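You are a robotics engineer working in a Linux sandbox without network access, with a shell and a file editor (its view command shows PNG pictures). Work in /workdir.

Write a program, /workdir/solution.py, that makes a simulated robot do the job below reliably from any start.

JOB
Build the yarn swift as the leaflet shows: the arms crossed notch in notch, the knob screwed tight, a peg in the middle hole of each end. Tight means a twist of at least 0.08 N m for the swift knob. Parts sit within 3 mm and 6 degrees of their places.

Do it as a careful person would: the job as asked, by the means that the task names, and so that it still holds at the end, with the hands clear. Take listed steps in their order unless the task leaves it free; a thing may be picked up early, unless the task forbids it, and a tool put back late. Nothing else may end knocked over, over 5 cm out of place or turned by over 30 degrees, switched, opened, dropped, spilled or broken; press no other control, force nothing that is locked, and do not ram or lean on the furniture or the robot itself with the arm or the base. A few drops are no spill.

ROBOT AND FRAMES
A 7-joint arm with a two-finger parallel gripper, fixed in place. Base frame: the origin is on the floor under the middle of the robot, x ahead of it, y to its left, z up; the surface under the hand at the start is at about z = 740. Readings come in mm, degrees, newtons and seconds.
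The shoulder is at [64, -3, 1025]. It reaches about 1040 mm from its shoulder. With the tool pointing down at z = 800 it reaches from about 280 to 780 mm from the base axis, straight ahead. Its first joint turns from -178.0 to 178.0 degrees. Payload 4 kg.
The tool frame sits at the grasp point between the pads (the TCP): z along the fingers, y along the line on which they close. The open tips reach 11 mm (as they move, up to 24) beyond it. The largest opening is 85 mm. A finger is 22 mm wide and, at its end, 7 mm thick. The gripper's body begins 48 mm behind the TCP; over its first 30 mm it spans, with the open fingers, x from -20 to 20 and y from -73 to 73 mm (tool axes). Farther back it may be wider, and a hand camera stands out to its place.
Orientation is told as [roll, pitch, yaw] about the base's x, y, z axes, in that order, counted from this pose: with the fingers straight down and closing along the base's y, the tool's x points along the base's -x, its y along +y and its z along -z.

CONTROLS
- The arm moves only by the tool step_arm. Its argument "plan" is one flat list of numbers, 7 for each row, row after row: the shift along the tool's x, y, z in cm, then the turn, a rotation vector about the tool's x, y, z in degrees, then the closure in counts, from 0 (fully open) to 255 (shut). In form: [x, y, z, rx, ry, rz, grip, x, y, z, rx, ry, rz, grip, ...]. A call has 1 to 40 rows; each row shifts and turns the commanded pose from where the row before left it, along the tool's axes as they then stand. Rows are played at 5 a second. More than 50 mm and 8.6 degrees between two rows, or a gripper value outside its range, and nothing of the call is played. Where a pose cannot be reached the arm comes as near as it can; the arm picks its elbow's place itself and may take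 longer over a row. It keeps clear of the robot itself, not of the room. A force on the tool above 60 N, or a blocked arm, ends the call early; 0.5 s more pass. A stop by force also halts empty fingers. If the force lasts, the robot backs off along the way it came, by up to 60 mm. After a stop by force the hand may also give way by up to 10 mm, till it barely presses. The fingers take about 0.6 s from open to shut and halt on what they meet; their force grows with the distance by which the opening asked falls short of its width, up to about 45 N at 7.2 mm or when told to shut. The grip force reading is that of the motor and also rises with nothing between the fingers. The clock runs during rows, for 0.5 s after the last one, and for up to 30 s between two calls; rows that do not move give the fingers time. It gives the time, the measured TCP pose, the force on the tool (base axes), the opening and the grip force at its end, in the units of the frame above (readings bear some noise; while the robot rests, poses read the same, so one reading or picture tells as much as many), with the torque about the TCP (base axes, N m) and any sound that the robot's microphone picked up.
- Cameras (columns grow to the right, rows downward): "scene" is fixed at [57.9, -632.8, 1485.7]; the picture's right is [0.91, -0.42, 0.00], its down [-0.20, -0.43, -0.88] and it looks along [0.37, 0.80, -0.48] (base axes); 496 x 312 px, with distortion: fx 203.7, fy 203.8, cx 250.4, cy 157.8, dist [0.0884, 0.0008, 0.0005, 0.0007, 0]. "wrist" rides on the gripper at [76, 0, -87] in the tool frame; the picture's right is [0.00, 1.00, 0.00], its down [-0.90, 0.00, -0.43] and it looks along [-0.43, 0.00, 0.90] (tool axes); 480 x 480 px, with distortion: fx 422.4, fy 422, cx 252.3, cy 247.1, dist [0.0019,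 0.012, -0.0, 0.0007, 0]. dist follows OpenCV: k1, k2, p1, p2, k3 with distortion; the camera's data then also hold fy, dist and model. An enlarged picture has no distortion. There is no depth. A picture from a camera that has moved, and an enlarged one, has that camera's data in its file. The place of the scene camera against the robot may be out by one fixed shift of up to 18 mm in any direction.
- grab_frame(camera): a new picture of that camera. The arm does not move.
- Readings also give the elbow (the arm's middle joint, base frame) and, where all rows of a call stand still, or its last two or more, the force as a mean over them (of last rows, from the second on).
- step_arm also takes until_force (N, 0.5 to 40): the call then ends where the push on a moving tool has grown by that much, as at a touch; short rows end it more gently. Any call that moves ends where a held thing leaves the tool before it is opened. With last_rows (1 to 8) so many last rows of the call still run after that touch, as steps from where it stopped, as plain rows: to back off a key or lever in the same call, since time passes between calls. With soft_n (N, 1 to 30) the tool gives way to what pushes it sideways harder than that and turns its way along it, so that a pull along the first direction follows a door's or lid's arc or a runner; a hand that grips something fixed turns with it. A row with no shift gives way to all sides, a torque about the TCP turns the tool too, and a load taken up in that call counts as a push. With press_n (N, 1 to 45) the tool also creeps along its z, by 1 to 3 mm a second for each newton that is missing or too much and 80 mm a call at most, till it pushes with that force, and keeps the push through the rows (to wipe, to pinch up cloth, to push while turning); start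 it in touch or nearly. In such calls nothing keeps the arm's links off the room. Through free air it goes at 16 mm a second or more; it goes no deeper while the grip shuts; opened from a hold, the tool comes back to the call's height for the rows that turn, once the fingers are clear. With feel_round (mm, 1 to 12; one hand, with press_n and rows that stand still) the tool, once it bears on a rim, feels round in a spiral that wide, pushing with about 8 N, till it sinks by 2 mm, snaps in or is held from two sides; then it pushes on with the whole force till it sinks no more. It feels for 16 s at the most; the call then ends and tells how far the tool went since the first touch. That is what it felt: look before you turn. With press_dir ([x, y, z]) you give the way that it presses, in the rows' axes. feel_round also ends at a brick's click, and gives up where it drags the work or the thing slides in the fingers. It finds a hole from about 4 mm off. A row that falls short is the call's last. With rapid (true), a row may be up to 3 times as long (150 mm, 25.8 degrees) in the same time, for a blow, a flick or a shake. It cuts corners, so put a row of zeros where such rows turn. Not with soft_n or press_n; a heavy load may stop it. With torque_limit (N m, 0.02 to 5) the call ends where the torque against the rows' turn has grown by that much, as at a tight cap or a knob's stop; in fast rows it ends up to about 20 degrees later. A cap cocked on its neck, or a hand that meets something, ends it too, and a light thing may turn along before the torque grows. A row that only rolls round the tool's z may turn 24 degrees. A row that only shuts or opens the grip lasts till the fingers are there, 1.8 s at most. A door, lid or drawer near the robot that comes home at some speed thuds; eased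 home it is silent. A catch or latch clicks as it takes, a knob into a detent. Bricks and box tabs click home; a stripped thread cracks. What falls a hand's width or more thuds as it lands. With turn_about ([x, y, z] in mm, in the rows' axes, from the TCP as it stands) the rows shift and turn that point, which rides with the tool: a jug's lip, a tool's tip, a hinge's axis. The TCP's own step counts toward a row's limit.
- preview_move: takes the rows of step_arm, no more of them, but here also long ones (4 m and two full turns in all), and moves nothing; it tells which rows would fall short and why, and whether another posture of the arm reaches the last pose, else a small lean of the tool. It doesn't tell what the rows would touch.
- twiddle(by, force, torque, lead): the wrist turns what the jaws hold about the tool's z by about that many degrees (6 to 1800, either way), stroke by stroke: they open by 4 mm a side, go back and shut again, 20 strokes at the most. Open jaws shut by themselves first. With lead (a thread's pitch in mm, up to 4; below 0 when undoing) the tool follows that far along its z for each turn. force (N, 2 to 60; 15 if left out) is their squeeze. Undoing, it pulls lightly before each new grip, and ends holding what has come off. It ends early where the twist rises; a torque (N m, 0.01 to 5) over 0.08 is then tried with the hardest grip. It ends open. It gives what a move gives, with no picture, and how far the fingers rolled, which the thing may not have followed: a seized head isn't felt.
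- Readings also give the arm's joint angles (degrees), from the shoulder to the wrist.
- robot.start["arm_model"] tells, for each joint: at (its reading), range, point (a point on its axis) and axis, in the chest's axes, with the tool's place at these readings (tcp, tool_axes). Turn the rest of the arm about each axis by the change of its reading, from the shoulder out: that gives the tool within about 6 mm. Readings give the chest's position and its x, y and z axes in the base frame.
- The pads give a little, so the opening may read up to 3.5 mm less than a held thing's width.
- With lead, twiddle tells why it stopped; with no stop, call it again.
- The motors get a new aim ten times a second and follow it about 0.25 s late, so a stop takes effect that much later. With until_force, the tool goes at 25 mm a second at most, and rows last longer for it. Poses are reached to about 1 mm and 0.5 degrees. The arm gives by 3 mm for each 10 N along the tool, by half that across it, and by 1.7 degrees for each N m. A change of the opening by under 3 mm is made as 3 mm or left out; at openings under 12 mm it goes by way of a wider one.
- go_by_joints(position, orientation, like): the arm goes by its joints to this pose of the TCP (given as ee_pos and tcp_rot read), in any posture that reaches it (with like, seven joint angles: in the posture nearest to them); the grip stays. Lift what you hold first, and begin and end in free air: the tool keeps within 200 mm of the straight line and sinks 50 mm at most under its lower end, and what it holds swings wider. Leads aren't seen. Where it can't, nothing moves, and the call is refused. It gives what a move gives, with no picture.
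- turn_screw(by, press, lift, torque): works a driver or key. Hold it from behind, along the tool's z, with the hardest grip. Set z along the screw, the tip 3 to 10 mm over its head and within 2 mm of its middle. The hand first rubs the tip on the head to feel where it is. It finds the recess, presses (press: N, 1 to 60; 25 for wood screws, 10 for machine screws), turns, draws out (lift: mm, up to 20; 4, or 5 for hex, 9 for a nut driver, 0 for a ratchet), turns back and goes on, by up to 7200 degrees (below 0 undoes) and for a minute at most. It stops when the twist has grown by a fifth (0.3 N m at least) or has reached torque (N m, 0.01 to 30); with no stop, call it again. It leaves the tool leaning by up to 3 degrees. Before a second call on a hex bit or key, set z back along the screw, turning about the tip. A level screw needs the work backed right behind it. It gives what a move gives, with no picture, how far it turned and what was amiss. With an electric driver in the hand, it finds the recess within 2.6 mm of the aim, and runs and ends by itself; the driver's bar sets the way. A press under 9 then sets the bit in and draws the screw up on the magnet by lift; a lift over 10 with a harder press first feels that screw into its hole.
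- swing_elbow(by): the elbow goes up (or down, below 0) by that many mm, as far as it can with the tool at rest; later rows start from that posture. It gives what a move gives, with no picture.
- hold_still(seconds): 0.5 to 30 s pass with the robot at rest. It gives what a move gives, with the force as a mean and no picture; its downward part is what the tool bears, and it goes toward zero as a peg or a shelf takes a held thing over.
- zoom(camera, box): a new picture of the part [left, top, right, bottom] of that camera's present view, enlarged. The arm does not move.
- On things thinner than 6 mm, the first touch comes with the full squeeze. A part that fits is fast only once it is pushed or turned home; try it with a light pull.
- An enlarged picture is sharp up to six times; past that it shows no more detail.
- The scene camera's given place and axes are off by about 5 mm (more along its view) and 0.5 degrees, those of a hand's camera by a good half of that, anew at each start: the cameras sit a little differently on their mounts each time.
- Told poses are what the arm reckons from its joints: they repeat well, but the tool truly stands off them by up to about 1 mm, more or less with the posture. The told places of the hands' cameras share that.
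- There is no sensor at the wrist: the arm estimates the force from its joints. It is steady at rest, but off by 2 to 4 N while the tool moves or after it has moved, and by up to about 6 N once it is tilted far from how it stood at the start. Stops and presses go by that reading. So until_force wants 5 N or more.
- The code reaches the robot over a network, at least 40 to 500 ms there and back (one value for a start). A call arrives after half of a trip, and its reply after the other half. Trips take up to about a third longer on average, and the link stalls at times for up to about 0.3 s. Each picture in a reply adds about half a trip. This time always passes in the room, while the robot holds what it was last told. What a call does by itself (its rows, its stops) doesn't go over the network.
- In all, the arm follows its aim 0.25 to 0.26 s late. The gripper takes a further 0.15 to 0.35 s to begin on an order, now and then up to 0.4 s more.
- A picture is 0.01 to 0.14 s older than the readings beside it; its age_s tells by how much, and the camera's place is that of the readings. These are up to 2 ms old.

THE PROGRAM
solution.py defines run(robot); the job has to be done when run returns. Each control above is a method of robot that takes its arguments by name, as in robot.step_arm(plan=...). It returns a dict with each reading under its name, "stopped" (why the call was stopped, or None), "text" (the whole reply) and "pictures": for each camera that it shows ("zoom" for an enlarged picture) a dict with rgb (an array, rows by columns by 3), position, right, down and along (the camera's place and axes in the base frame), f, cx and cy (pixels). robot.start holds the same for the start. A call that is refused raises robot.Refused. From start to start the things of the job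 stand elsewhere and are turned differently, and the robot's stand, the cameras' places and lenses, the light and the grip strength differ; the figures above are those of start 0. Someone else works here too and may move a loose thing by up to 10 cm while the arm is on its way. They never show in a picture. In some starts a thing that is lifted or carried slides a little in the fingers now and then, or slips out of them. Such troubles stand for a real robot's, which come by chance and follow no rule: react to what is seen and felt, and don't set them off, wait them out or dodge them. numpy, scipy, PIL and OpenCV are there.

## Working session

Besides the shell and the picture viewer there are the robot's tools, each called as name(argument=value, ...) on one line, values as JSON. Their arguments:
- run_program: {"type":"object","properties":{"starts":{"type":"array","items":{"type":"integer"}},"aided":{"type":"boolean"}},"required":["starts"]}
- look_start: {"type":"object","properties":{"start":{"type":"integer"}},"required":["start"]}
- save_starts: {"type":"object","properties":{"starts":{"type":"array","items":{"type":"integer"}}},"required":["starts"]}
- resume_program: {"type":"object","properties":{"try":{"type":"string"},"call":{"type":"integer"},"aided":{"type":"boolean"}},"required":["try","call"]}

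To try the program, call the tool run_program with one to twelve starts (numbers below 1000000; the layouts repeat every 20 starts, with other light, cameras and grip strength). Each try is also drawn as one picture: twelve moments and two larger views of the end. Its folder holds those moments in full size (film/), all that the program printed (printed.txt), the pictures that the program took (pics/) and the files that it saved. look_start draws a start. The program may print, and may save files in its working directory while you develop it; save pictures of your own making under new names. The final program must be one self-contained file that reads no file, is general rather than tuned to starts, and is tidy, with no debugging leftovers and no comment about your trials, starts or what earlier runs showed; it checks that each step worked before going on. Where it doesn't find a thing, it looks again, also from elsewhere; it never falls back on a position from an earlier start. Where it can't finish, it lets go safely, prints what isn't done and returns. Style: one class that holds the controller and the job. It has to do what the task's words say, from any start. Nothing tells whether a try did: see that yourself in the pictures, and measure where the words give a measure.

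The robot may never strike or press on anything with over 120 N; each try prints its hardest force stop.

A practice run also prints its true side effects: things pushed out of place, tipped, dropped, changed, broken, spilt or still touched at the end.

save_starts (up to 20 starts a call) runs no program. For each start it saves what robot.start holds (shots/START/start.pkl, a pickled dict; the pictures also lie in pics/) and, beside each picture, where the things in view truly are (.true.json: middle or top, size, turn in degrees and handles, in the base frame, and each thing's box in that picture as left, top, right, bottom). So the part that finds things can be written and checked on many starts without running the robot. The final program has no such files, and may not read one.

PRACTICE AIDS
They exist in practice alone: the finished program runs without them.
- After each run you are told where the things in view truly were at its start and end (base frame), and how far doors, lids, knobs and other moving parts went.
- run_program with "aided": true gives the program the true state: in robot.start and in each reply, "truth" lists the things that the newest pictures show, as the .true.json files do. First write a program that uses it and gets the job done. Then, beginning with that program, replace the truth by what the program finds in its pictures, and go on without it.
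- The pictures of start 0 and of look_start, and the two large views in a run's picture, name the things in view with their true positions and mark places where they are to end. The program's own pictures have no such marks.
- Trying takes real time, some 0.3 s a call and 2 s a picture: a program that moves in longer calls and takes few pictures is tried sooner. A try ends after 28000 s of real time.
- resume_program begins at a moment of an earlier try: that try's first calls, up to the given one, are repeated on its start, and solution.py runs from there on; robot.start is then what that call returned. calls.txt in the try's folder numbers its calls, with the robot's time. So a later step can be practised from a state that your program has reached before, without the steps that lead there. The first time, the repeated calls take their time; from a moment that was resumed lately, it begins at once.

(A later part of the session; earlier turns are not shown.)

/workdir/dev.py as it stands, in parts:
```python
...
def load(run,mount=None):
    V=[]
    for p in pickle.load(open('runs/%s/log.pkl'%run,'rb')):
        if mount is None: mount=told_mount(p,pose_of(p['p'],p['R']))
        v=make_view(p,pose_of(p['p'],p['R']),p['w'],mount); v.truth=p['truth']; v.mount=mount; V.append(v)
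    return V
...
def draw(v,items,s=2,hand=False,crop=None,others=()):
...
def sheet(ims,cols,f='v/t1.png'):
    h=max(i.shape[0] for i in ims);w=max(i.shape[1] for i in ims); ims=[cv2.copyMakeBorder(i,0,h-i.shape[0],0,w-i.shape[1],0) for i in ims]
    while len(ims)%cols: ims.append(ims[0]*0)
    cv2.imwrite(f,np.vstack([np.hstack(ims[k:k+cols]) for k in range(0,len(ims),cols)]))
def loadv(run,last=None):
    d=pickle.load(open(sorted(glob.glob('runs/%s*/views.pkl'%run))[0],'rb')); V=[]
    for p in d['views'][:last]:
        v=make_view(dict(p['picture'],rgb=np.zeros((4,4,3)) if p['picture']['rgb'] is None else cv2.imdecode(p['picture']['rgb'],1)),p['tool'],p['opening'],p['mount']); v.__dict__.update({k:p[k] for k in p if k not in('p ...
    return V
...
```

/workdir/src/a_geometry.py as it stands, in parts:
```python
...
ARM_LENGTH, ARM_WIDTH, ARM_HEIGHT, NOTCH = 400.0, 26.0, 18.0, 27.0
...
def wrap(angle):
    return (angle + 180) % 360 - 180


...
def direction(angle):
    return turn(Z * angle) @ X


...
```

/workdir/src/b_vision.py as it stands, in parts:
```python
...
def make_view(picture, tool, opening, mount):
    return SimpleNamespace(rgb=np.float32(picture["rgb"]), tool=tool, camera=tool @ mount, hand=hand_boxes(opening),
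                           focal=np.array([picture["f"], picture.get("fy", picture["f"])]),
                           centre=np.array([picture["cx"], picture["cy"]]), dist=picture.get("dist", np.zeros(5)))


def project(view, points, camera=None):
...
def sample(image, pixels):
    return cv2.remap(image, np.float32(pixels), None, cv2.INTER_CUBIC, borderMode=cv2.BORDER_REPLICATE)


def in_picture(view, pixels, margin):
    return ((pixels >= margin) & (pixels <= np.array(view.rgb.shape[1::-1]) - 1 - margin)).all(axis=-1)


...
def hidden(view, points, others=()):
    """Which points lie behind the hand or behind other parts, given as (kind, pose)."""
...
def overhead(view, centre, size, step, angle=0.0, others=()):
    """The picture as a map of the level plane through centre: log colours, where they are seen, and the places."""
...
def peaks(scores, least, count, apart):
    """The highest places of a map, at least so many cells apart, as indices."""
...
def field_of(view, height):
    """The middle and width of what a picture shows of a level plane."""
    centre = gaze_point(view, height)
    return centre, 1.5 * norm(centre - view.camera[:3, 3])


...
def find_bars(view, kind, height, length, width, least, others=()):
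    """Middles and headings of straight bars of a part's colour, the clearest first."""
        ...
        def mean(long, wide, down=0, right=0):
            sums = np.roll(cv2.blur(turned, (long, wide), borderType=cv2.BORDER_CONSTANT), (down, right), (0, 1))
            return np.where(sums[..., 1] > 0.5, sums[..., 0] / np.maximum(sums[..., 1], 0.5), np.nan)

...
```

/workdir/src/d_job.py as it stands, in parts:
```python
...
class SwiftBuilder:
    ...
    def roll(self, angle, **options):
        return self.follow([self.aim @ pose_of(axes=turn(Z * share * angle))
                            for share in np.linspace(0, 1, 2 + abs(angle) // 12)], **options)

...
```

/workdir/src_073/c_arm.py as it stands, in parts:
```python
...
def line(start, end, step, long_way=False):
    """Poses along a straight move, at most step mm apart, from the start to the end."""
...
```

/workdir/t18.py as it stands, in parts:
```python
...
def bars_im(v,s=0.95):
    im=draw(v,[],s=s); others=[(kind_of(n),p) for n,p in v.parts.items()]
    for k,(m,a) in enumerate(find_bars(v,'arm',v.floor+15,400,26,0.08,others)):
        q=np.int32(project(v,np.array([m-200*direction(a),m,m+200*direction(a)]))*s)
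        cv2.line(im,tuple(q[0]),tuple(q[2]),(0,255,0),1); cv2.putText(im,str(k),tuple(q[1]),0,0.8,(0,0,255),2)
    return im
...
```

```bash
cd /workdir; sed -n 900,1297p src/d_job.py
```

```text
                   for _, mover, way in slides):
            raise LookupError(f"the {name} is out of the hand's reach")

    def take(self, name, goals):
        """Grasp a part so that it can be brought to one of its goals, first righting or uncovering it if need be."""
        def workable(_, tool):
            (x, y, z), (least, most) = self.top_side(name) @ tool[:3, :3], WORKING_LEANS[kind_of(name)]
            square = abs(y) < 0.1 and least < np.degrees(np.arctan2(x, -z)) < most
            return goals(tool) if square and balanced(self.parts[name], tool) else []

        for _ in range(16):
            if self.grasp(name, workable):
                return
            if not (self.tip(name) or self.park(name) or self.roll_peg(name)):
                self.uncover(name)
        raise RuntimeError(f"the {name} cannot be held as it must")

    def fetch(self, name, goals):
        """Pick a part up, and tell the goal to bring it to."""
        self.take(name, goals)
        self.lift()
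        goal = self.delivery(name, self.tool, goals(self.tool))
        if goal is None:
            raise RuntimeError(f"the {name} cannot be brought to its place")
        return goal

    # ------------------------------------------------------------ the swift

    def seat(self, name):
        """Where an arm or the knob belongs: centred on the part under it."""
        if name == "knob":
            return pose_of(self.parts["foot"][:3, 3] * FLAT + Z * (self.floor + KNOB_SEAT))
        if name == "lower arm":
            under, axes = self.parts["foot"], self.board[:3, :3]
        else:
            under = self.parts["lower arm"]
            axes = turn(Z * (heading(under[:3, 0]) + 90)) @ turn(X * 180)
        return pose_of(under[:3, 3] * FLAT + Z * (self.floor + WASHER_TOP + ARM_HEIGHT / 2), axes)

    def seated(self, name):
        if not {name, "foot", "lower arm"} <= self.parts.keys():
            return False
        pose, seat = self.parts[name], self.seat(name)
        crossed = name != "upper arm" or self.seated("lower arm") and abs(pose[:3, 0] @ seat[:3, 1]) < 0.1
        return norm(pose[:3, 3] - seat[:3, 3]) < 3 and angle_between(pose[:3, 2], seat[:3, 2]) < 6 and crossed

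    def skew(self, name):
        """How far an arm is turned from the board's direction."""
        return wrap(2 * (heading(self.parts[name][:3, 0]) - heading(self.board[:3, 0]))) / 2

    def hole(self, arm, end):
        """Where a peg belongs in a middle hole."""
        return pose_of(place(self.parts[arm], X * end * MIDDLE_HOLE) * FLAT
                       + Z * (self.floor + WASHER_TOP + ARM_HEIGHT - PIN_LENGTH))

    def peg_in(self, arm, end):
        """The peg that stands in a middle hole, if there is one."""
        if not self.seated(arm):
            return None
        hole = self.hole(arm, end)
        return next((name for name in PEGS if name in self.parts and norm(self.parts[name][:3, 3] - hole[:3, 3]) < 5
                     and angle_between(self.parts[name][:3, 2], hole[:3, 2]) < 6), None)

    def cross(self, arms=ARMS):
        """The parts that turn round the stud: the arms that are on it, with their pegs."""
        return [name for arm in arms if self.seated(arm) for name in (arm, self.peg_in(arm, 1), self.peg_in(arm, -1))
                if name]

    def turned_cross(self, *angles):
        """Where all the parts would be with the cross turned by an angle, or by one for each arm."""
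        turned = {name: orbited(self.parts[name], self.parts["foot"][:3, 3], angle)
                  for arm, angle in zip(ARMS, 2 * angles) for name in self.cross([arm])}
        return {**self.parts, **turned}

    def track_cross(self, arm, views, reach, turns=(0,)):
        """Follow the turn of the cross by one of its arms. Gives that arm as seen, tipped or not; None if it is not."""
        pose, spread = self.parts[arm], (1, 1, 0.05, 1.5, 1.5, 3)
        found = max((fit(views, "arm", orbited(pose, pose[:3, 3], angle), spread, reach, self.others(arm))
                     for angle in turns), key=lambda found: found.score * (found.amount > 12))
        if found.score < GOOD_FIT or found.amount <= 12:
            return None
        lags = [wrap(4 * (heading(found.pose[:3, 0]) - heading(self.parts.get(name, pose)[:3, 0]))) / 4
                for name in ARMS]
        self.parts = self.turned_cross(*[lag - (name != arm) * np.clip(lag, -NOTCH_PLAY, NOTCH_PLAY)
                                         for name, lag in zip(ARMS, lags)])
        return found.pose

    def turn_cross(self, angle):
        """Lead the cross round between loosely open fingers; False where there is no room for that."""
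        before, members, centre = self.parts, self.cross(), self.parts["foot"][:3, 3]
        loose = [(kind_of(name), pose) for name, pose in before.items() if name not in ("foot", *members)
                 and norm((pose[:3, 3] - centre) * FLAT) > 5]
        arms = [name for name in members if name in ARMS]
        stages = [(step, self.supposing(self.turned_cross(step))) for step in np.linspace(0, angle, 7)]
        gaps = [min((gap_of("arm", stage.parts[arm], *other) for arm, other in product(arms, loose)), default=100)
                for _, stage in stages]
        if min(gaps) < min(gaps[0], 4) - 1:
            return False
        choices = [(arm, pose_of(place(before[arm], 85 * end * X) + 17 * Z,
                                 tool_axes(heading(before[arm][:3, 0]) + yaw)))
                   for arm, end, yaw in product(arms, (1, -1), (0, 180))]
        steps = np.linspace(0, angle + np.copysign(1.3, angle), 3 + int(abs(angle)))
        for arm, tool in sorted(choices, key=lambda choice: strain(self.links, choice[1])):
            arc = [orbited(tool, centre, step) for step in steps]
            if passable(self.links, arc) and all(stage.accessible(orbited(tool, centre, step), OPENINGS["arm"], 5)
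                                                 for step, stage in stages):
                break
        else:
            return False
        self.set_opening(OPENINGS["arm"])
        self.travel(raised(tool, HOVER))
        if not self.feel_to(tool):
            raise RuntimeError(f"something is in the way beside the {arm}")
        self.set_opening(ARM_WIDTH + 4)
        self.follow([self.aim] + arc, until_force=10)
        self.set_opening(OPENINGS["arm"])
        self.rise(HOVER)
        self.parts = self.turned_cross(angle)
        if self.track_cross(arm, [self.look()], 8, (0, 4, -4)) is None:
            raise RuntimeError("the cross did not turn as it should")
        return True

    # ------------------------------------------------------------ the job

    def make_way(self):
        """Move the knob aside if the cross would cover it."""
        reach = np.abs(place(inv(self.seat("lower arm")), self.parts["knob"][:3, 3])[:2])
        if reach.min() < 55 and reach.max() < ARM_LENGTH / 2 + 50:
            self.park("knob")

    def sight_stud(self):
        """Measure the held part, the foot, and the arm that is to be crossed, from just beside the stud."""
        view = self.look()
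        self.check_hold([view])
        if not self.refit("foot", [view], (1.5, 1.5, 0.02, 0.02, 0.02, 0.01), 3):
            raise RuntimeError("the foot is not where it was")
        if self.held == "upper arm":
            turned = [self.turned_cross(angle)["lower arm"] for angle in (3, -3)]
            if not self.refit("lower arm", [view], (1.5, 1.5, 0.02, 0.02, 0.02, 1), 3, turned):
                raise RuntimeError("the lower arm is not where it was")

    def fit_arm(self, name):
        """Put an arm on the stud: the lower one along the board, the upper one across it, notch in notch."""
        def goals(_=None):
            return spun(self.seat(name), Z, 180)

        def seating(rise):
            return raised(min(goals(), key=lambda goal: gap_between(goal, chosen)[1]) @ inv(self.in_hand), rise)

        def above(rise):
            return self.tool[2, 3] > seating(rise)[2, 3]

        chosen, stud = self.fetch(name, goals), STUD_TOP - WASHER_TOP
        for _ in range(4):
            beside = 45 * seating(0)[:3, 1] * FLAT
            self.travel(shifted(seating(stud + 20), beside * np.sign(beside @ (self.tool - seating(0))[:3, 3])))
            self.sight_stud()
            self.travel(seating(stud + 16))
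            self.settle(seating(stud + 2), (5, 2.5))
            self.feel_to(seating(0.3), 1.5, 6)
            # The arm may catch on the stud's tip, on its shoulder and on the edges of the notch.
            for _ in range(3):
                if above(5):
                    self.follow([self.aim] * 2, press_n=6, feel_round=2)
            if not above(ARM_HEIGHT / 2 + 3):
                break
            self.rise(seating(stud + 20)[2, 3] - self.tool[2, 3], 3)
        else:
            raise RuntimeError(f"the {name} does not go on the stud")
        view = self.release()
        guesses = [raised(onto_axis(self.parts[name], self.seat(name)), rise) for rise in (0, ARM_HEIGHT / 2)]
        if not (self.refit(name, [view], (1.5, 1.5, 2, 1, 1, 1.5), 3, guesses) and self.seated(name)):
            raise RuntimeError(f"the {name} does not sit on the stud")
        self.parts[name] = onto_axis(self.parts[name], self.seat(name))
        self.refit(name, [view], (1, 1, 0.02, 0.02, 0.02, 1), 2)
        self.handled = None

    def roll(self, angle, **options):
        return self.follow([self.aim @ pose_of(axes=turn(Z * share * angle))
                            for share in np.linspace(0, 1, 2 + abs(angle) // 12)], **options)

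    def start_thread(self):
        """Bring the held knob onto the stud, turn it back and then forward; False where its thread does not take."""
        axes = tool_axes(heading(self.links.shoulder - self.seat("knob")[:3, 3]) + 30)

        def seating(rise):
            return pose_of(self.seat("knob")[:3, 3] + Z * rise - axes @ self.in_hand[:3, 3], axes)

        stud = STUD_TOP - KNOB_SEAT
        self.travel(shifted(seating(stud + 25), -45 * axes[:, 0]))
        self.sight_stud()
        if angle_between(self.in_hand[:3, 2], -Z) > 2.5 or norm(self.in_hand[:2, 3]) > 1.5:
            return False
        self.travel(seating(stud + 16))
        self.settle(seating(stud + 2), (5, 2.5))
        self.feel_to(seating(stud - 4), 1, 6)
        self.follow([self.aim] * 3, press_n=4)
        self.roll(-120, press_n=4)
        self.roll(280, press_n=4)
        return self.tool[2, 3] < seating(stud - 3.5)[2, 3] or not self.feel_to(raised(self.aim, 25), 2)

    def tighten(self):
        """Screw the knob down till the twist rises, centring the hand on it between the turns."""
        self.held = None
        for _ in range(8):
            left = self.parts["knob"][2, 3] - self.seat("knob")[2, 3]
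            angle = float(np.clip(left / THREAD_PITCH * 360 + 180, 360, 720))
            stopped = self.note(self.robot.twiddle(by=angle, force=15, torque=KNOB_TORQUE, lead=THREAD_PITCH))
            self.set_opening(OPENINGS["knob"])
            guesses = [raised(self.seat("knob"), max(0, left - drop)) for drop in (0, 2.5, 5)]
            if not self.refit("knob", [self.look()], (1, 1, 3, 0.1, 0.1, 0.01), 3, guesses):
                break
            if stopped and "torque" in stopped and self.seated("knob"):
                self.tight = True
                break
            upright = tool_axes(tool_angles(self.tool[:3, :3])[0])
            self.settle(pose_of(self.parts["knob"][:3, 3] + Z * KNOB_HEIGHT, upright))
        self.rise(HOVER)
        if not self.tight:
            raise RuntimeError("the knob did not come tight")
        self.handled = None

    def fit_knob(self):
        """Start the knob on the thread, unless it is on it already, and tighten it."""
        def goals(_):
            return spun(onto_axis(self.parts["knob"], self.seat("knob")), Z, 90)

        for _ in range(5):
            offset = (self.parts["knob"] - self.seat("knob"))[:3, 3]
            if norm(offset * FLAT) < 3 and offset[2] < STUD_TOP - KNOB_SEAT - 3:
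                self.parts["knob"] = raised(self.seat("knob"), offset[2])
                self.take("knob", goals)
                return self.tighten()
            self.fetch("knob", goals)
            if self.start_thread():
                return self.tighten()
            self.put_down()
        raise RuntimeError("the knob does not go on the stud")

    def spare_peg(self):
        """A peg that is in no hole yet: one that stands if there is one, and the nearest to the foot."""
        spare = [name for name in PEGS if name not in self.cross()]
        if not self.parts.keys() & spare:
            self.find(spare[0])
        return min(self.parts.keys() & spare, key=lambda name: (
            tilt_of(self.parts[name]) > 18, norm((self.parts[name] - self.parts["foot"])[:2, 3])))

    def sight_hole(self, arm, end, height):
        """Where the mouth of a hole is. The peg at this height over it is measured too, unless its shadow is near."""
        views = [self.look(), self.look(place(self.hole(arm, end), Z * PIN_LENGTH), 115)]
        if height > PEG_STEP:
            self.check_hold(views)
        reach = 3 if height < PIN_LENGTH else 8
        seen = self.track_cross(arm, views, reach, (0, reach / 2, -reach / 2))
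        if seen is None:
            raise RuntimeError(f"the {arm} is not where it was")
        return place(seen, (end * MIDDLE_HOLE, 0, np.copysign(ARM_HEIGHT / 2, seen[2, 2])))

    def lower_peg(self, arm, end, entry, slack):
        """Land the held peg over its hole and step it straight down. Gives its miss where it has to land anew.

        The joints stick anywhere within half a millimetre of their aim, but stay there while the hand only sinks.
        A peg that rubs tips the cross too lightly to be felt, so the hand stops to look after each step.
        """
        heights, levels = np.arange(-PEG_DEPTH, 7, PEG_STEP)[::-1], []
        top, aside = raised(entry, heights[0] + PEG_STEP), np.cross(Z, unit(entry[:3, 3] - self.links.shoulder))
        self.follow(line(self.aim, shifted(top, 3 * aside), 8) + [top, raised(entry, heights[0])], gain=0)
        for height in heights[1:]:
            self.move(raised(entry, height), gain=0)
            mouth = self.sight_hole(arm, end, height)
            outward = unit((mouth - self.parts[arm][:3, 3]) * FLAT)
            miss = self.parts[self.held][:3, 3] - (mouth + PEG_OUTSET * outward + height * Z)
            if height > 0:
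                if max(abs(miss @ outward), abs(miss @ np.cross(Z, outward)) / 1.6) > slack * (1 + len(levels) / 2):
                    return miss
                levels.append(mouth[2])
                entry = raised(entry, -miss[2] / len(levels))
            elif mouth[2] < np.median(levels) - TIP_LIMIT or norm(miss * FLAT) > 1.5:
                self.move(shifted(entry, PEG_STEP * Z + 2 * PEG_OUTSET * outward), 1, gain=0)
                return miss * FLAT
        return None

    def insert_peg(self, arm, end, goal):
        """Bring the held peg upright over its hole, and lower it in. The aim follows the mean of the misses."""
        def upright():
            return onto_axis(tool @ self.in_hand, pose_of(mouth)) @ inv(self.in_hand)

        tool, mouth = goal @ inv(self.in_hand), place(self.hole(arm, end), Z * PIN_LENGTH)
        for _ in range(3):
            self.travel(raised(upright(), 20))
            mouth = self.sight_hole(arm, end, 20)
            entry = upright()
            for count in range(1, 20):
                miss = self.lower_peg(arm, end, entry, PEG_SLACK * (1 + count / 12))
                if miss is None:
                    return
                if count > 2 and norm(miss * FLAT) > 1.5:
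                    break
                entry = shifted(entry, -miss / min(count, 4))
        raise RuntimeError(f"the {self.held} does not go into its hole")

    def fit_peg(self, arm, end):
        """Stand a peg in a middle hole. The camera sees best with the hand across the arm, next best along it."""
        def goals(tool):
            upright = onto_axis(self.parts[name], self.hole(arm, end))
            angle = heading(self.parts[arm][:3, 0]) - heading((upright @ inv(self.parts[name]) @ tool)[:3, 1])
            ways = spun(orbited(upright, upright[:3, 3], angle), Z, 90)
            return ways[::2] if self.delivery(name, tool, ways[::2]) is not None else ways[1::2]

        name = self.spare_peg()
        goal = self.fetch(name, goals)
        self.insert_peg(arm, end, goal)
        view = self.release()
        self.track_cross(arm, [view], 5)
        self.parts[name] = self.hole(arm, end)
        if not self.refit(name, [view], (2, 2, 3, 2, 2, 0.01), 4) or self.peg_in(arm, end) != name:
            raise RuntimeError(f"the {name} does not stand in its hole")
        self.parts[name], self.handled = self.hole(arm, end), None
        if self.heard_fall:
            raise RuntimeError("something was heard to fall")

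    def square_cross(self):
        """Turn the cross back to the board's direction if it has been spun."""
        for _ in range(4):
            skew = self.skew("lower arm")
            if abs(skew) < SKEW_LIMIT or not self.turn_cross(np.clip(-skew, -45, 45)):
                return

    def undone(self):
        """What the job still lacks, by what was last seen."""
        lacks = [f"the {name} is not on the stud" for name in ARMS if not self.seated(name)]
        if not (self.tight and self.seated("knob")):
            lacks.append("the knob is not tight")
        if self.seated("lower arm") and abs(self.skew("lower arm")) > SKEW_LIMIT + 1:
            lacks.append("the cross stands askew")
        empty = sum(not self.peg_in(*hole) for hole in HOLES)
        return lacks + [f"no peg stands in {empty} of the middle holes"] * (empty > 0)

    def build(self):
        """Take the leaflet's steps in their order, leaving out those that are done."""
        if not self.surveyed:
            self.survey()
        for name in ("foot", "knob", *ARMS):
            if name not in self.parts:
                self.find(name)
            if name in ARMS and not self.seated(name):
                self.make_way()
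                self.fit_arm(name)
        if not (self.tight and self.seated("knob")):
            self.fit_knob()
        self.square_cross()
        # The upper arm barely balances a single peg, so it gets both of its own first, beginning at its far end.
        for arm in reversed(ARMS):
            for end in sorted((1, -1), key=lambda end: -self.behind(self.hole(arm, end)[:3, 3])):
                if not self.peg_in(arm, end):
                    self.fit_peg(arm, end)
        self.square_cross()
        self.look_round()

    def let_go(self):
        """Set down whatever is held, and rise clear with the hand open."""
        try:
            if self.held:
                self.put_down()
        except (RuntimeError, LookupError):
            if self.held:
                self.feel_to(raised(self.tool, -self.room(self.tool, self.opening, self.held, self.in_hand)[1]))
        self.held = None
        self.set_opening(max(self.opening, OPENINGS["peg"]))
        self.unwind()
        self.set_opening(WIDE_OPEN)

    def run(self):
        self.unwind()
        troubled = False
        for _ in range(12):
            try:
                if troubled:
                    self.let_go()
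                    if self.surveyed:
                        self.look_round()
                troubled = False
                self.build()
                if not self.undone():
                    break
            except (RuntimeError, self.robot.Refused) as trouble:
                print(f"Trying again, as {trouble}.")
                troubled = True
            except LookupError as trouble:
                print(f"Giving up, as {trouble}.")
                break
        self.let_go()
        lacks = self.undone()
        print("Not done: " + "; ".join(lacks) + "." if lacks else "The swift is built.")


def run(robot):
    SwiftBuilder(robot).run()
```

```bash
cd /workdir; cat dev.py; echo ----; cat t9.py; echo ----; cat t18.py; echo ----; cat h_armdrop.py; echo ----; cat debug.py; echo ---; cat ed.py; cat lg2.sh; ls runs | tail -30; du -sh runs; df -h . | tail -1
```

```text
import pickle,glob,sys,time
exec(open('src/a_geometry.py').read()+open('src/b_vision.py').read())
np.set_printoptions(precision=2,suppress=True,linewidth=200)
X0=np.array([1.84,-0.1,-2.19,-0.41,0.06,0.27])
def load(run,mount=None):
    V=[]
    for p in pickle.load(open('runs/%s/log.pkl'%run,'rb')):
        if mount is None: mount=told_mount(p,pose_of(p['p'],p['R']))
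        v=make_view(p,pose_of(p['p'],p['R']),p['w'],mount); v.truth=p['truth']; v.mount=mount; V.append(v)
    return V
def tpose(t):
    c=np.array(t['centre']); R=turn(Z*t['yaw'])
    if 'arm' in t['name']: return 'arm',pose_of(c,R@turn(X*180*(t['tilt']>90)))
    k=t['name'].split()[1]; return k,pose_of(c-Z*PROFILES[k][-1,1]/2,R)
def things(v): return [tpose(t) for t in v.truth if t['name'].startswith('swift')]
def draw(v,items,s=2,hand=False,crop=None,others=()):
    im=cv2.resize(np.uint8(v.rgb)[:,:,::-1],None,fx=s,fy=s,interpolation=cv2.INTER_CUBIC)
    for k,P in items:
        e=outline(k,place(inv(P),v.camera[:3,3])); pts=place(P,e[:,:3]); h=hidden(v,pts,others)
        for q,hh in zip(project(v,pts),h): cv2.circle(im,tuple(np.int32(np.round(((q+.5)*s-.5)*8))),8,(255,0,255) if hh else (0,255,0),-1,cv2.LINE_AA,3)
    if hand:
        for b in v.hand[:8]:
            q=project(v,place(v.tool,box_corners([b]))); cv2.polylines(im,[cv2.convexHull(np.int32(q*s))],True,(0,255,255),1)
    if crop is not None:
        c=np.int32(project(v,crop[0])*s); r=crop[1]; im=cv2.copyMakeBorder(im,r,r,r,r,0)[c[1]:c[1]+2*r,c[0]:c[0]+2*r]
    return im
def sheet(ims,cols,f='v/t1.png'):
    h=max(i.shape[0] for i in ims);w=max(i.shape[1] for i in ims); ims=[cv2.copyMakeBorder(i,0,h-i.shape[0],0,w-i.shape[1],0) for i in ims]
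    while len(ims)%cols: ims.append(ims[0]*0)
    cv2.imwrite(f,np.vstack([np.hstack(ims[k:k+cols]) for k in range(0,len(ims),cols)]))
def loadv(run,last=None):
    d=pickle.load(open(sorted(glob.glob('runs/%s*/views.pkl'%run))[0],'rb')); V=[]
    for p in d['views'][:last]:
        v=make_view(dict(p['picture'],rgb=np.zeros((4,4,3)) if p['picture']['rgb'] is None else cv2.imdecode(p['picture']['rgb'],1)),p['tool'],p['opening'],p['mount']); v.__dict__.update({k:p[k] for k in p if k not in('picture','tool')}); V.append(v)
    return V
def show(v,s=1.3,**k):
    items=[(kind_of(n),p) for n,p in v.parts.items()]
    im=draw(v,[],s=s)
    for n,(kk,P) in enumerate(items):
        e=outline(kk,place(inv(P),v.camera[:3,3])); pts=place(P,e[:,:3]); h=hidden(v,pts,items[:n]+items[n+1:])
        for q in project(v,pts)[~h]: cv2.circle(im,tuple(np.int32(np.round(((q+.5)*s-.5)*8))),7,(0,255,0),-1,cv2.LINE_AA,3)
    return im
----
import pickle,glob,sys,time
exec(open('src/a_geometry.py').read()+open('src/b_vision.py').read()+open('src/c_arm.py').read()+open('src/d_job.py').read())
np.set_printoptions(precision=1,suppress=True,linewidth=200)
def builder(run,i=-1):
    d=pickle.load(open(sorted(glob.glob('runs/%s*/views.pkl'%run))[0],'rb')); v=d['views'][i]
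    b=SwiftBuilder.__new__(SwiftBuilder); b.links=links_of({'arm_model':d['model'],'chest position':d['chest']})
    b.__dict__.update({k:v[k] for k in 'parts held in_hand mount floor board block tight tool opening'.split()}); b.aim=b.tool; b.calibrated=b.surveyed=True; b.handled=None
    return b
if __name__=='__main__':
    for run in ('067_start22','067_start14','069_start101','069_start102'):
        b=builder(run); print(run,b.links.lengths,b.links.shoulder,place(inv(b.board),b.links.shoulder))
        for n in PEGS:
            if n in b.parts and tilt_of(b.parts[n])>10:
                p=inv(b.board)@b.parts[n]; print('  ',n,place(p,[[0,0,0],[0,0,104]]).ravel(),'r',norm((place(b.parts[n],Z*52)-b.links.shoulder)*FLAT).round())
----
from dev import *
def bars_im(v,s=0.95):
    im=draw(v,[],s=s); others=[(kind_of(n),p) for n,p in v.parts.items()]
    for k,(m,a) in enumerate(find_bars(v,'arm',v.floor+15,400,26,0.08,others)):
        q=np.int32(project(v,np.array([m-200*direction(a),m,m+200*direction(a)]))*s)
        cv2.line(im,tuple(q[0]),tuple(q[2]),(0,255,0),1); cv2.putText(im,str(k),tuple(q[1]),0,0.8,(0,0,255),2)
    return im
if __name__=='__main__':
    pass
    L=[l.split() for l in open('runs/079_start301/log.txt')]
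    i0=next(k for k,l in enumerate(L) if l[1:3]==['find','lower'] and float(l[0])>150); n=int(next(l for l in L[i0:] if l[1]=='LOOK')[2]); print(n)
    sheet([bars_im(V[2]),bars_im(V[5]),show(V[10],s=0.95),bars_im(V[14]),bars_im(W[n]),draw(W[n+1],[],s=.95),draw(W[-2],[],s=.95),show(W[-1],s=.95)],4)
----
LIMIT = 1500
import random as _rd
def HOOK(b):
    _rd.seed(int(b.robot.start['ee_pos'][0] * 10) + int(b.robot.start['pictures']['wrist']['rgb'].sum()))
    left = {'lower arm': 2, 'upper arm': 1}; travel = SwiftBuilder.travel; fetch = SwiftBuilder.fetch; armed = []
    def _fetch(self, name, goals):
        r = fetch(self, name, goals); armed[:] = [name] * (left.get(name, 0) > 0); return r
    def _travel(self, goal):
        if not (armed and self.held): return travel(self, goal)
        name = armed.pop(); left[name] -= 1
        poses = self.route(self.aim, goal)
        if not poses: return travel(self, goal)
        top = max(p[2, 3] for p in poses); poses = [p for p in poses if p[2, 3] > top - 1]
        fine = line(poses[0], poses[-1], 2)
        if name == 'lower arm' and left[name] == 1 and 'upper arm' in self.parts:
            want = self.behind(self.parts['upper arm'][:3, 3]) + _rd.uniform(-10, 10)
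            at = min(fine, key=lambda p: abs(self.behind((p @ self.in_hand)[:3, 3]) - want))
        else: at = _rd.choice(fine)
        self.follow(line(self.aim, poses[0], 16) + line(poses[0], at, 16))
        _log('DROP', name, place(inv(self.board), self.parts[name][:3, 3]), self.skew(name))
        self.held = None; self.set_opening(40); self.asked = 40
        raise RuntimeError('test drop')
    def _knob(self): raise SystemError('arms done')
    SwiftBuilder.travel, SwiftBuilder.fetch, SwiftBuilder.fit_knob = _travel, _fetch, _knob
----


# ================================================================ development wrapper
import pickle as _pk, time as _tm, traceback as _tb
np.set_printoptions(precision=2, suppress=True, linewidth=220)
_out = open('log.txt', 'w'); _views = []; _st = {'depth': 0, 'clock': 0, 'truth': None, 'n': 0}
def _log(*a): print('%6.1f' % _st['clock'], ' ' * _st['depth'], *a, file=_out, flush=True)
def _fmt(x):
    if isinstance(x, np.ndarray) and x.shape == (4, 4): return '<%s|%s>' % (' '.join('%.1f' % v for v in x[:3, 3]), ' '.join('%.1f' % v for v in tool_angles(x[:3, :3])))
    if isinstance(x, (str, int, float, bool, np.bool_)) or x is None: return str(x)
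    return '.'
def _part(p): return '%s ax %s h %.1f' % (p[:3, 3], p[:3, 2] * 57.3, heading(p[:3, 0]))
def _truth(name, p):
    k = kind_of(name); m = place(p, MIDDLES[k])
    T = [t for t in _st['truth'] or [] if 'swift ' + k == t['name']]
    if not T: return ''
    t = min(T, key=lambda t: norm(m - t['centre']) + (5 * abs(t['tilt'] - tilt_of(p)) / 180))
    return 'err %s tilt %s yaw %s' % ((m - t['centre']).round(1), t['tilt'], t['yaw'])
def _wrap(n):
    f = getattr(SwiftBuilder, n)
    def g(self, *a, **k):
        _log(n, *[_fmt(x) for x in a]); _st['depth'] += 1
        try: r = f(self, *a, **k)
        except Exception as e:
            _st['depth'] -= 1
            if not getattr(e, '_seen', 0): _log('!!', n, repr(e), '' if isinstance(e, (RuntimeError,)) else _tb.format_exc()); e._seen = 1
            raise
        _st['depth'] -= 1
        if n in ('feel_to', 'settle'): _log('  =', r, difference(self.tool, a[0]), 'F', self.force)
        elif n == 'check_hold': _log('  in hand', self.in_hand[:3, 3], self.in_hand[:3, 2] * 57.3, 'sc %.2f' % _st['fit'].score, 'w', self.opening, _truth(self.held, self.parts[self.held]))
        elif n == 'calibrate_camera': _log('  mount', self.mount[:3, 3], self.floor)
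        elif n in ('confirm', 'refit'): _log('  =', r, 'sc %.2f n %.0f' % (_st['fit'].score, _st['fit'].amount), *([_part(self.parts[a[0]]), _truth(a[0], self.parts[a[0]])] if a[0] in self.parts else []))
        elif n == 'sight_hole':
            u = unit((r - self.parts[a[0]][:3, 3]) * FLAT); d = self.parts[self.held][:3, 3] - r
            _log('  PEG rel r %.2f t %.2f z %.2f mouth z %.2f sc %.2f' % (d @ u, d @ np.cross(Z, u), d[2], r[2] - self.floor - 58, _st['fit'].score), [min(t['tilt'], 180 - t['tilt']) for t in _st['truth'] or [] if t['name'] == 'swift arm'])
        elif r is not None: _log('  =', _fmt(r))
        return r
    setattr(SwiftBuilder, n, g)
for _n in ('survey find confirm find_pegs calibrate_camera look_round grasp plan lift release put_down park fit_arm fit_knob fit_peg start_thread tighten '
           'tip roll_peg drag shove sight_hole insert_peg lower_peg uncover turn_cross take feel_to settle check_hold refit unwind let_go').split() + globals().get('MORE', []):
    if hasattr(SwiftBuilder, _n): _wrap(_n)
_fit = fit
def fit(*a, **k):
    r = _fit(*a, **k); _st['fit'] = r; return r
_rough = SwiftBuilder.rough_fits
def _r(self, name, views, guesses, *a):
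    r = _rough(self, name, views, guesses, *a)
    if r: _st['fit'] = r[0]; _log('rough', name, len(views), ' '.join('%.2f' % f.score for f in r[:4]), _part(r[0].pose))
    return r
SwiftBuilder.rough_fits = _r
_note = SwiftBuilder.note
def _n2(self, reply):
    _st['clock'] = reply.get('clock', 0); _st['truth'] = reply.get('truth') or _st['truth']
    if reply.get('stopped') or reply.get('heard'): _log('STOP', (reply.get('stopped') or '').split(';')[0], reply.get('heard'), reply['ee_pos'], reply['ft_force'], reply.get('fingers rolled', ''))
    if _st['clock'] > globals().get('LIMIT', 1500): raise SystemError('too long')
    return _note(self, reply)
SwiftBuilder.note = _n2
def _look(self, point=None, width=None):
    if width is None: d = self.robot.grab_frame(camera='wrist'); p = d['pictures']['wrist']
    else:
        whole = make_view(self.robot.start["pictures"]["wrist"], self.tool, self.opening, self.mount)
        d = self.robot.zoom(camera='wrist', box=box_round(whole, point, width)); p = d['pictures']['zoom']
    _st['truth'] = d.get('truth') or _st['truth']
    _views.append(dict(picture=dict(p, rgb=None if _st.get('bare') else cv2.imencode('.png', np.uint8(p['rgb']))[1]), tool=self.tool, opening=self.opening, mount=self.mount, parts=dict(self.parts), held=self.held,
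                       in_hand=self.in_hand, truth=_st['truth'], floor=self.floor, board=self.board, block=self.block, tight=self.tight, clock=_st['clock']))
    _log('LOOK', len(_views) - 1, _fmt(self.tool), width or '')
    return make_view(p, self.tool, self.opening, self.mount)
SwiftBuilder.look = _look
def run(robot):
    try:
        if 'STATE' in globals():
            import base64
            S = _pk.loads(base64.b64decode(STATE)); st = robot.start
            st['arm_model'] = S.pop('model'); st['chest position'] = S.pop('chest')
            st["pictures"] = {**robot.grab_frame(camera="wrist")["pictures"], **robot.grab_frame(camera="scene")["pictures"]}
            b = SwiftBuilder(robot); b.__dict__.update(S); b.surveyed = b.calibrated = True
            b.asked = 0 if b.held else b.opening; b.note(st)
        else: b = SwiftBuilder(robot)
        if 'HOOK' in globals() and HOOK(b): return
        b.run()
    except Exception: _log(_tb.format_exc()); print('CRASH')
    finally:
        _pk.dump(dict(views=_views, model=robot.start['arm_model'], chest=robot.start['chest position']), open('views.pkl', 'wb')); _log('cpu', _tm.process_time())
---
def sub(path, *pairs):
    s = open(path).read()
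    for old, new in zip(pairs[::2], pairs[1::2]):
        assert s.count(old) == 1, (s.count(old), old)
        s = s.replace(old, new)
    open(path, 'w').write(s)
def method(name, new, path='/workdir/src/d_job.py'):
    import re
    s = open(path).read()
    m = re.search(r'^( *)def %s\(' % name, s, re.M); ind = m.group(1)
    e = re.compile(r'^\n+(?= {0,%d}\S)' % len(ind), re.M).search(s, m.end())
    end = e.start() if e else len(s)
    s = s[:m.start()] + (new.strip('\n') + '\n' if new else '') + s[end + (0 if new else 1):]
    open(path, 'w').write(s)
J = '/workdir/src/d_job.py'
#!/bin/bash
# very compact log: lg2.sh RUN from to
f=$(ls -d runs/$1*/log.txt | head -1)
awk -v a=${2:-0} -v b=${3:-9999} '$1+0>=a && $1+0<=b' $f | sed 's/  */ /g' | python3 -c "
import sys,re
prev=''
for l in sys.stdin:
    w=l.split()
    if len(w)<2: continue
    if w[1] in 'find uncover tip drag shove park DROP STOP !! look_round fit_arm turn_cross put_down roll_peg fit_knob fit_peg'.split():
        if 'changed by as much' in l and '$4'!='v': continue
        print(l.strip()[:130])
    elif w[1]=='=' and len(w)>3 and w[2]=='True' and w[3]=='sc' and prev=='cf': print(' ',re.sub(r' ax ',' ',l.strip())[len(w[0])+8:150])
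    if w[1]=='confirm': prev='cf'
    elif w[1] in ('find','plan','look_round','release','take','uncover','park','tip'): prev=''
" | uniq
072_start107
072_start108
073_start1
073_start15
073_start2
073_start5
074_start209
074_start210
074_start211
074_start212
074_start213
074_start214
075_start215
075_start216
075_start217
075_start218
075_start219
075_start220
076_start215
077_start101
077_start11
077_start14
077_start215
077_start235
077_start3
078_start217
079_start301
079_start305
079_start310
079_start317
5.9G	runs
/dev/vda        252G  7.6G   74G  10% /
```

```bash
cd /workdir; cat > t19.py <<'E'
from dev import *
from t18 import bars_im
ims=[]
for run,t in (('079_start301',150),('079_start305',20),('079_start310',900),('079_start317',150)):
    V=loadv(run); k=next(i for i,v in enumerate(V) if v.clock>t and not v.held and v.tool[2,3]>960)
    print(run,len(V),k,[ (round(v.clock)) for v in V[k:k+6]], V[k].truth is not None)
    ims+=[bars_im(V[k],0.9),bars_im(V[k+3],0.9)]
sheet(ims,4)
E
python t19.py
```

```text
079_start301 54 20 [153, 158, 163, 185, 188, 196] True
079_start305 139 3 [33, 42, 47, 62, 66, 72] True
079_start310 148 91 [907, 926, 929, 938, 942, 951] True
079_start317 135 23 [156, 159, 202, 205, 209, 213] True
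```

View /workdir/v/t1.png

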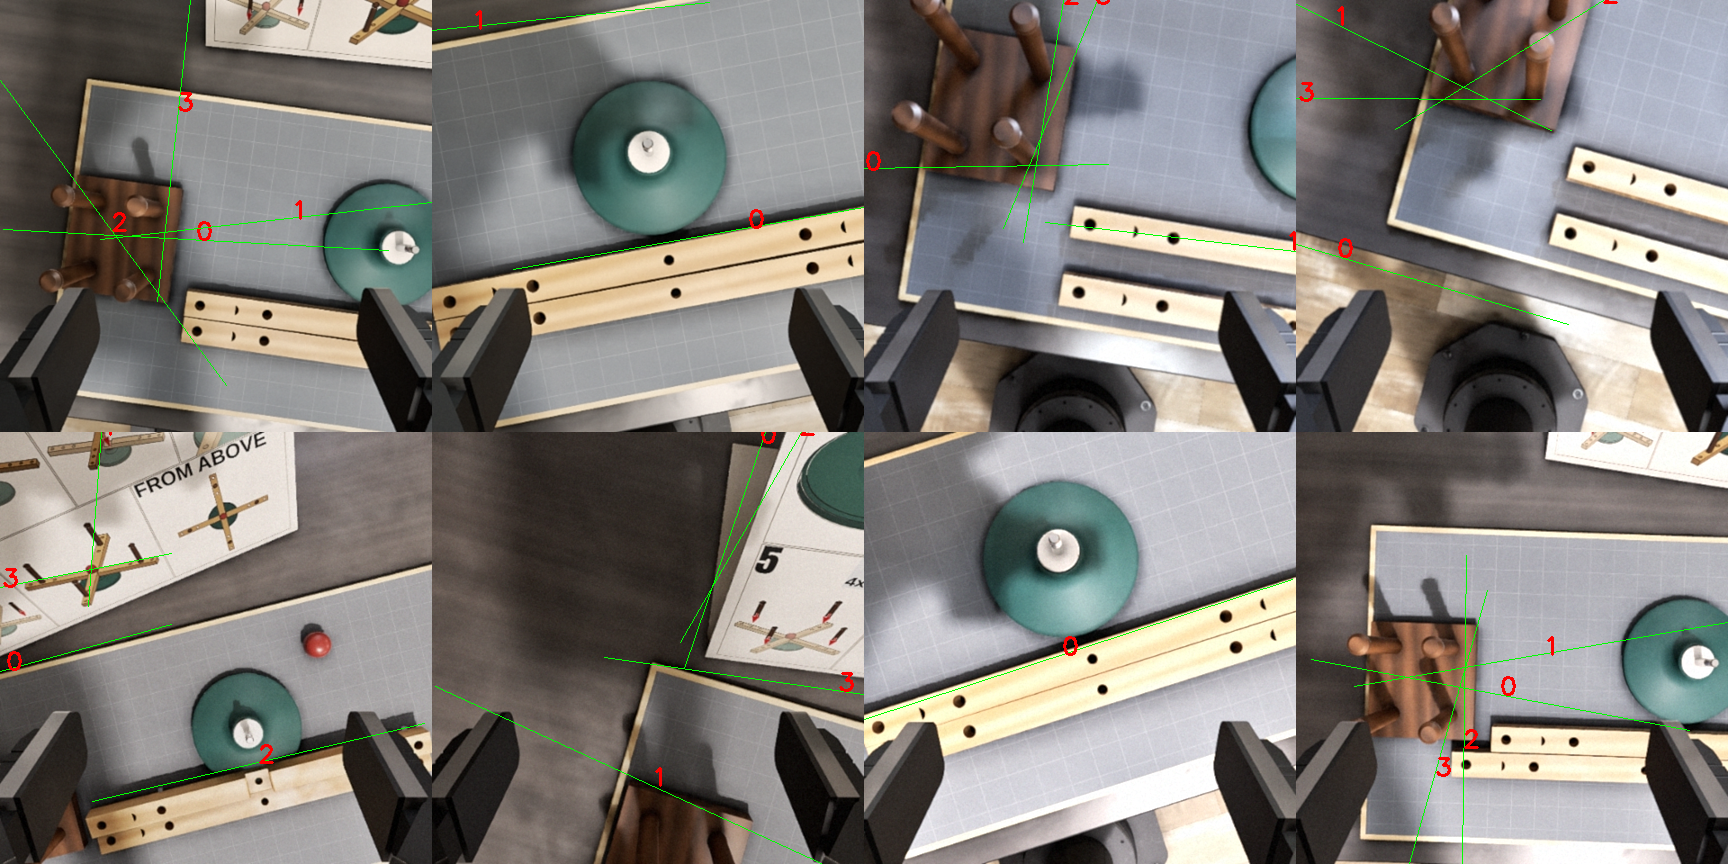

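```bash
cd /workdir; cat > mkarms.py <<'E'
from dev import *
import os,random
random.seed(1)
S=[]
for f in sorted(glob.glob('runs/0[5-7]*/views.pkl')):
    run=f.split('/')[1]
    try: d=pickle.load(open(f,'rb'))
    except Exception as e: continue
    P=[p for p in d['views'] if p['picture']['rgb'] is not None and p.get('truth') and not p['held'] and p['tool'][2,3]>900 and p['picture']['f']<470
       and any(t['name']=='swift arm' and t['centre'][2]<790 for t in p['truth'])]
    drop=run.startswith('079')
    P=P if drop else random.sample(P,min(len(P),3))
    for p in P: S.append(dict(p,run=run))
print(len(S), len({s['run'] for s in S}), sum(s['run'].startswith('079') for s in S))
pickle.dump(S,open('arms.pkl','wb'))
print([t for t in S[-1]['truth'] if t['name']=='swift arm'])
E
python mkarms.py; ls -la arms.pkl
```

```text
480 35 387
[{'name': 'swift arm', 'centre': [615.0, 212.0, 768.0], 'size': [400.0, 26.0, 18.0], 'yaw': -128.0, 'tilt': 16, 'foot_top_z': [749.0, 787.0]}, {'name': 'swift arm', 'centre': [585.0, 287.0, 799.0], 'size': [400.0, 26.0, 18.0], 'yaw': 47.0, 'tilt': 5, 'foot_top_z': [774.0, 825.0]}]
-rw-r--r-- 1 agent agent 168921778 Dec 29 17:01 arms.pkl
```

```bash
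cd /workdir; cat > t20.py <<'E'
from dev import *
import random
def arms_set():
    S=pickle.load(open('arms.pkl','rb'))
    for p in S:
        v=make_view(dict(p['picture'],rgb=cv2.imdecode(p['picture']['rgb'],1)),p['tool'],p['opening'],p['mount']); v.__dict__.update({k:p[k] for k in p if k not in('picture','tool')}); yield v
if __name__=='__main__':
    seen=set(); ims=[]
    for v in arms_set():
        if v.run in seen: continue
        seen.add(v.run)
        if len(seen)%3: continue
        rgb=cv2.GaussianBlur(v.rgb,(0,0),1)
        y=np.minimum(rgb[...,0],rgb[...,1])-rgb[...,2]
        y=y-np.median(y)
        ims+=[cv2.resize(np.uint8(v.rgb[...,::-1]),(240,240)), cv2.resize(cv2.applyColorMap(np.uint8(np.clip(y*4+60,0,255)),cv2.COLORMAP_JET),(240,240))]
    sheet(ims,6)
E
python t20.py
```

```text
(no output)
```

View /workdir/v/t1.png

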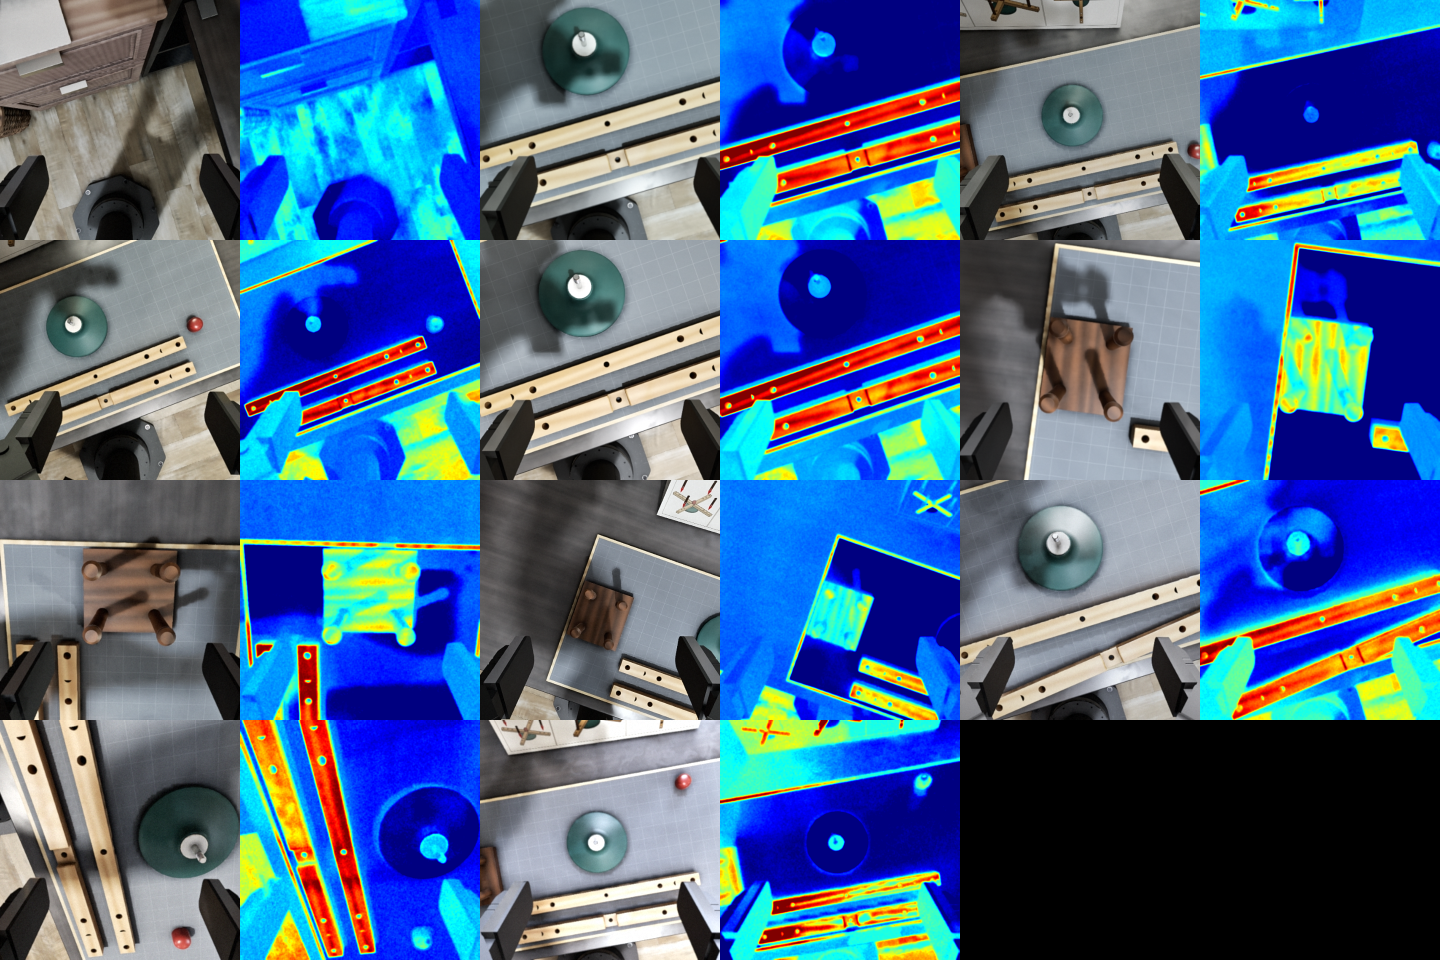

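```bash
cd /workdir; cat > t21.py <<'E'
from t20 import *
def find_arms(view, height):
    """Middles and headings of long bars of pale wood, the clearest first. A bar may run on where it is not seen."""
    step, (centre, size) = ARM_WIDTH / 8, field_of(view, height)
    colours, seen, grid = overhead(view, centre, size + ARM_LENGTH / 2, step)
    yellow = np.exp(colours[..., :2].min(axis=2)) - np.exp(colours[..., 2])
    wood = np.clip((yellow - np.median(yellow[seen > 0])) / 45, -0.2, 1)
    cells, size, found = round(ARM_LENGTH / step), len(grid), []
    for angle in range(0, 180, 2):
        warp = cv2.getRotationMatrix2D((size / 2, size / 2), angle, 1)
        turned = cv2.blur(cv2.warpAffine(np.float32(np.dstack([wood, seen])), warp, (size, size)), (5, 2))
        left, *inner, right = (np.roll(turned[..., 0], down, 0) for down in (-7, -3, 0, 3, 7))
        ridge = (np.min(inner, axis=0) - (left + right) / 2 - 0.15) * turned[..., 1]
        scores = cv2.blur(ridge, (cells, 1), borderType=cv2.BORDER_CONSTANT)
        rows = scores.max(axis=1, keepdims=True)
        for row, _ in peaks(rows, 0.04, 3, 5):
            x, y = cv2.invertAffineTransform(warp) @ [scores[row].argmax(), row, 1]
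            found.append((rows[row, 0], grid[0, 0] + step * np.array([x, y, 0]), angle))
    bars = []
    for sc, middle, angle in sorted(found, key=lambda bar: -bar[0]):
        spine = middle + np.linspace(-0.5, 0.5, 21)[:, None] * ARM_LENGTH * direction(angle)
        if all(np.mean(np.abs((spine - other) @ direction(way + 90)) < 0.7 * ARM_WIDTH) < 0.2 for other, way, _ in bars):
            bars.append((middle, angle, sc))
    return bars[:4]
def evaluate(fn, every=1, show_bad=0):
    R=[]; bad=[]; t0=time.time(); n=0; nb=0
    for i,v in enumerate(arms_set()):
        if i%every: continue
        B=fn(v); n+=1; nb+=len(B); miss=False
        for t in v.truth:
            if t['name']!='swift arm': continue
            c=np.array(t['centre']); d=direction(t['yaw']); pts=c+np.linspace(-200,200,41)[:,None]*d
            vis=(in_picture(v,project(v,pts),3)&~hidden(v,pts)).mean()
            if vis<0.4: continue
            e=v.camera[:3,3]; h=v.floor+15; cc=e+(c+Z*5-e)*(h-e[2])/(c[2]+5-e[2])
            pv=pts[in_picture(v,project(v,pts),3)].mean(axis=0); pv=e+(pv+Z*5-e)*(h-e[2])/(c[2]+5-e[2])
            ok=[(k,abs((b[0]-cc)@d)) for k,b in enumerate(B) if abs((pv-b[0])@direction(b[1]+90))<13 and abs(wrap(2*(b[1]-t['yaw'])))<14]
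            R.append((ok[0] if ok else (9,999))+(vis,)); miss|=not ok
        if miss: bad.append((i,v,B))
    R=np.array(R); print('arms',len(R),'found %.3f'%(R[:,0]<9).mean(),'rank<2 %.3f'%(R[:,0]<2).mean(),'along<30 %.3f'%(R[:,1]<30).mean(),'<85 %.3f'%(R[:,1]<85).mean(),'cands %.1f'%(nb/n),'t %.2f'%((time.time()-t0)/n))
    ims=[]; random.seed(0)
    for i,v,B in random.sample(bad,min(show_bad,len(bad))):
        s=0.75; im=draw(v,[],s=s)
        for k,b in enumerate(B):
            m,a=b[:2]; q=np.int32(project(v,np.array([m-200*direction(a),m,m+200*direction(a)]))*s)
            cv2.line(im,tuple(q[0]),tuple(q[2]),(0,255,0),1); cv2.putText(im,'%d:%.2f'%(k,b[-1]),tuple(q[1]),0,0.5,(0,0,255),2)
        cv2.putText(im,str(i),(5,20),0,0.6,(255,0,0),2); ims.append(im)
    if ims: sheet(ims,4)
if __name__=='__main__':
    evaluate(lambda v: find_bars(v,'arm',v.floor+15,400,26,0.08),3)
    evaluate(lambda v: find_arms(v,v.floor+15),3,12)
E
python t21.py
```

```text
arms 206 found 0.830 rank<2 0.762 along<30 0.199 <85 0.393 cands 4.0 t 0.19
arms 206 found 0.932 rank<2 0.932 along<30 0.723 <85 0.854 cands 2.0 t 0.16
```

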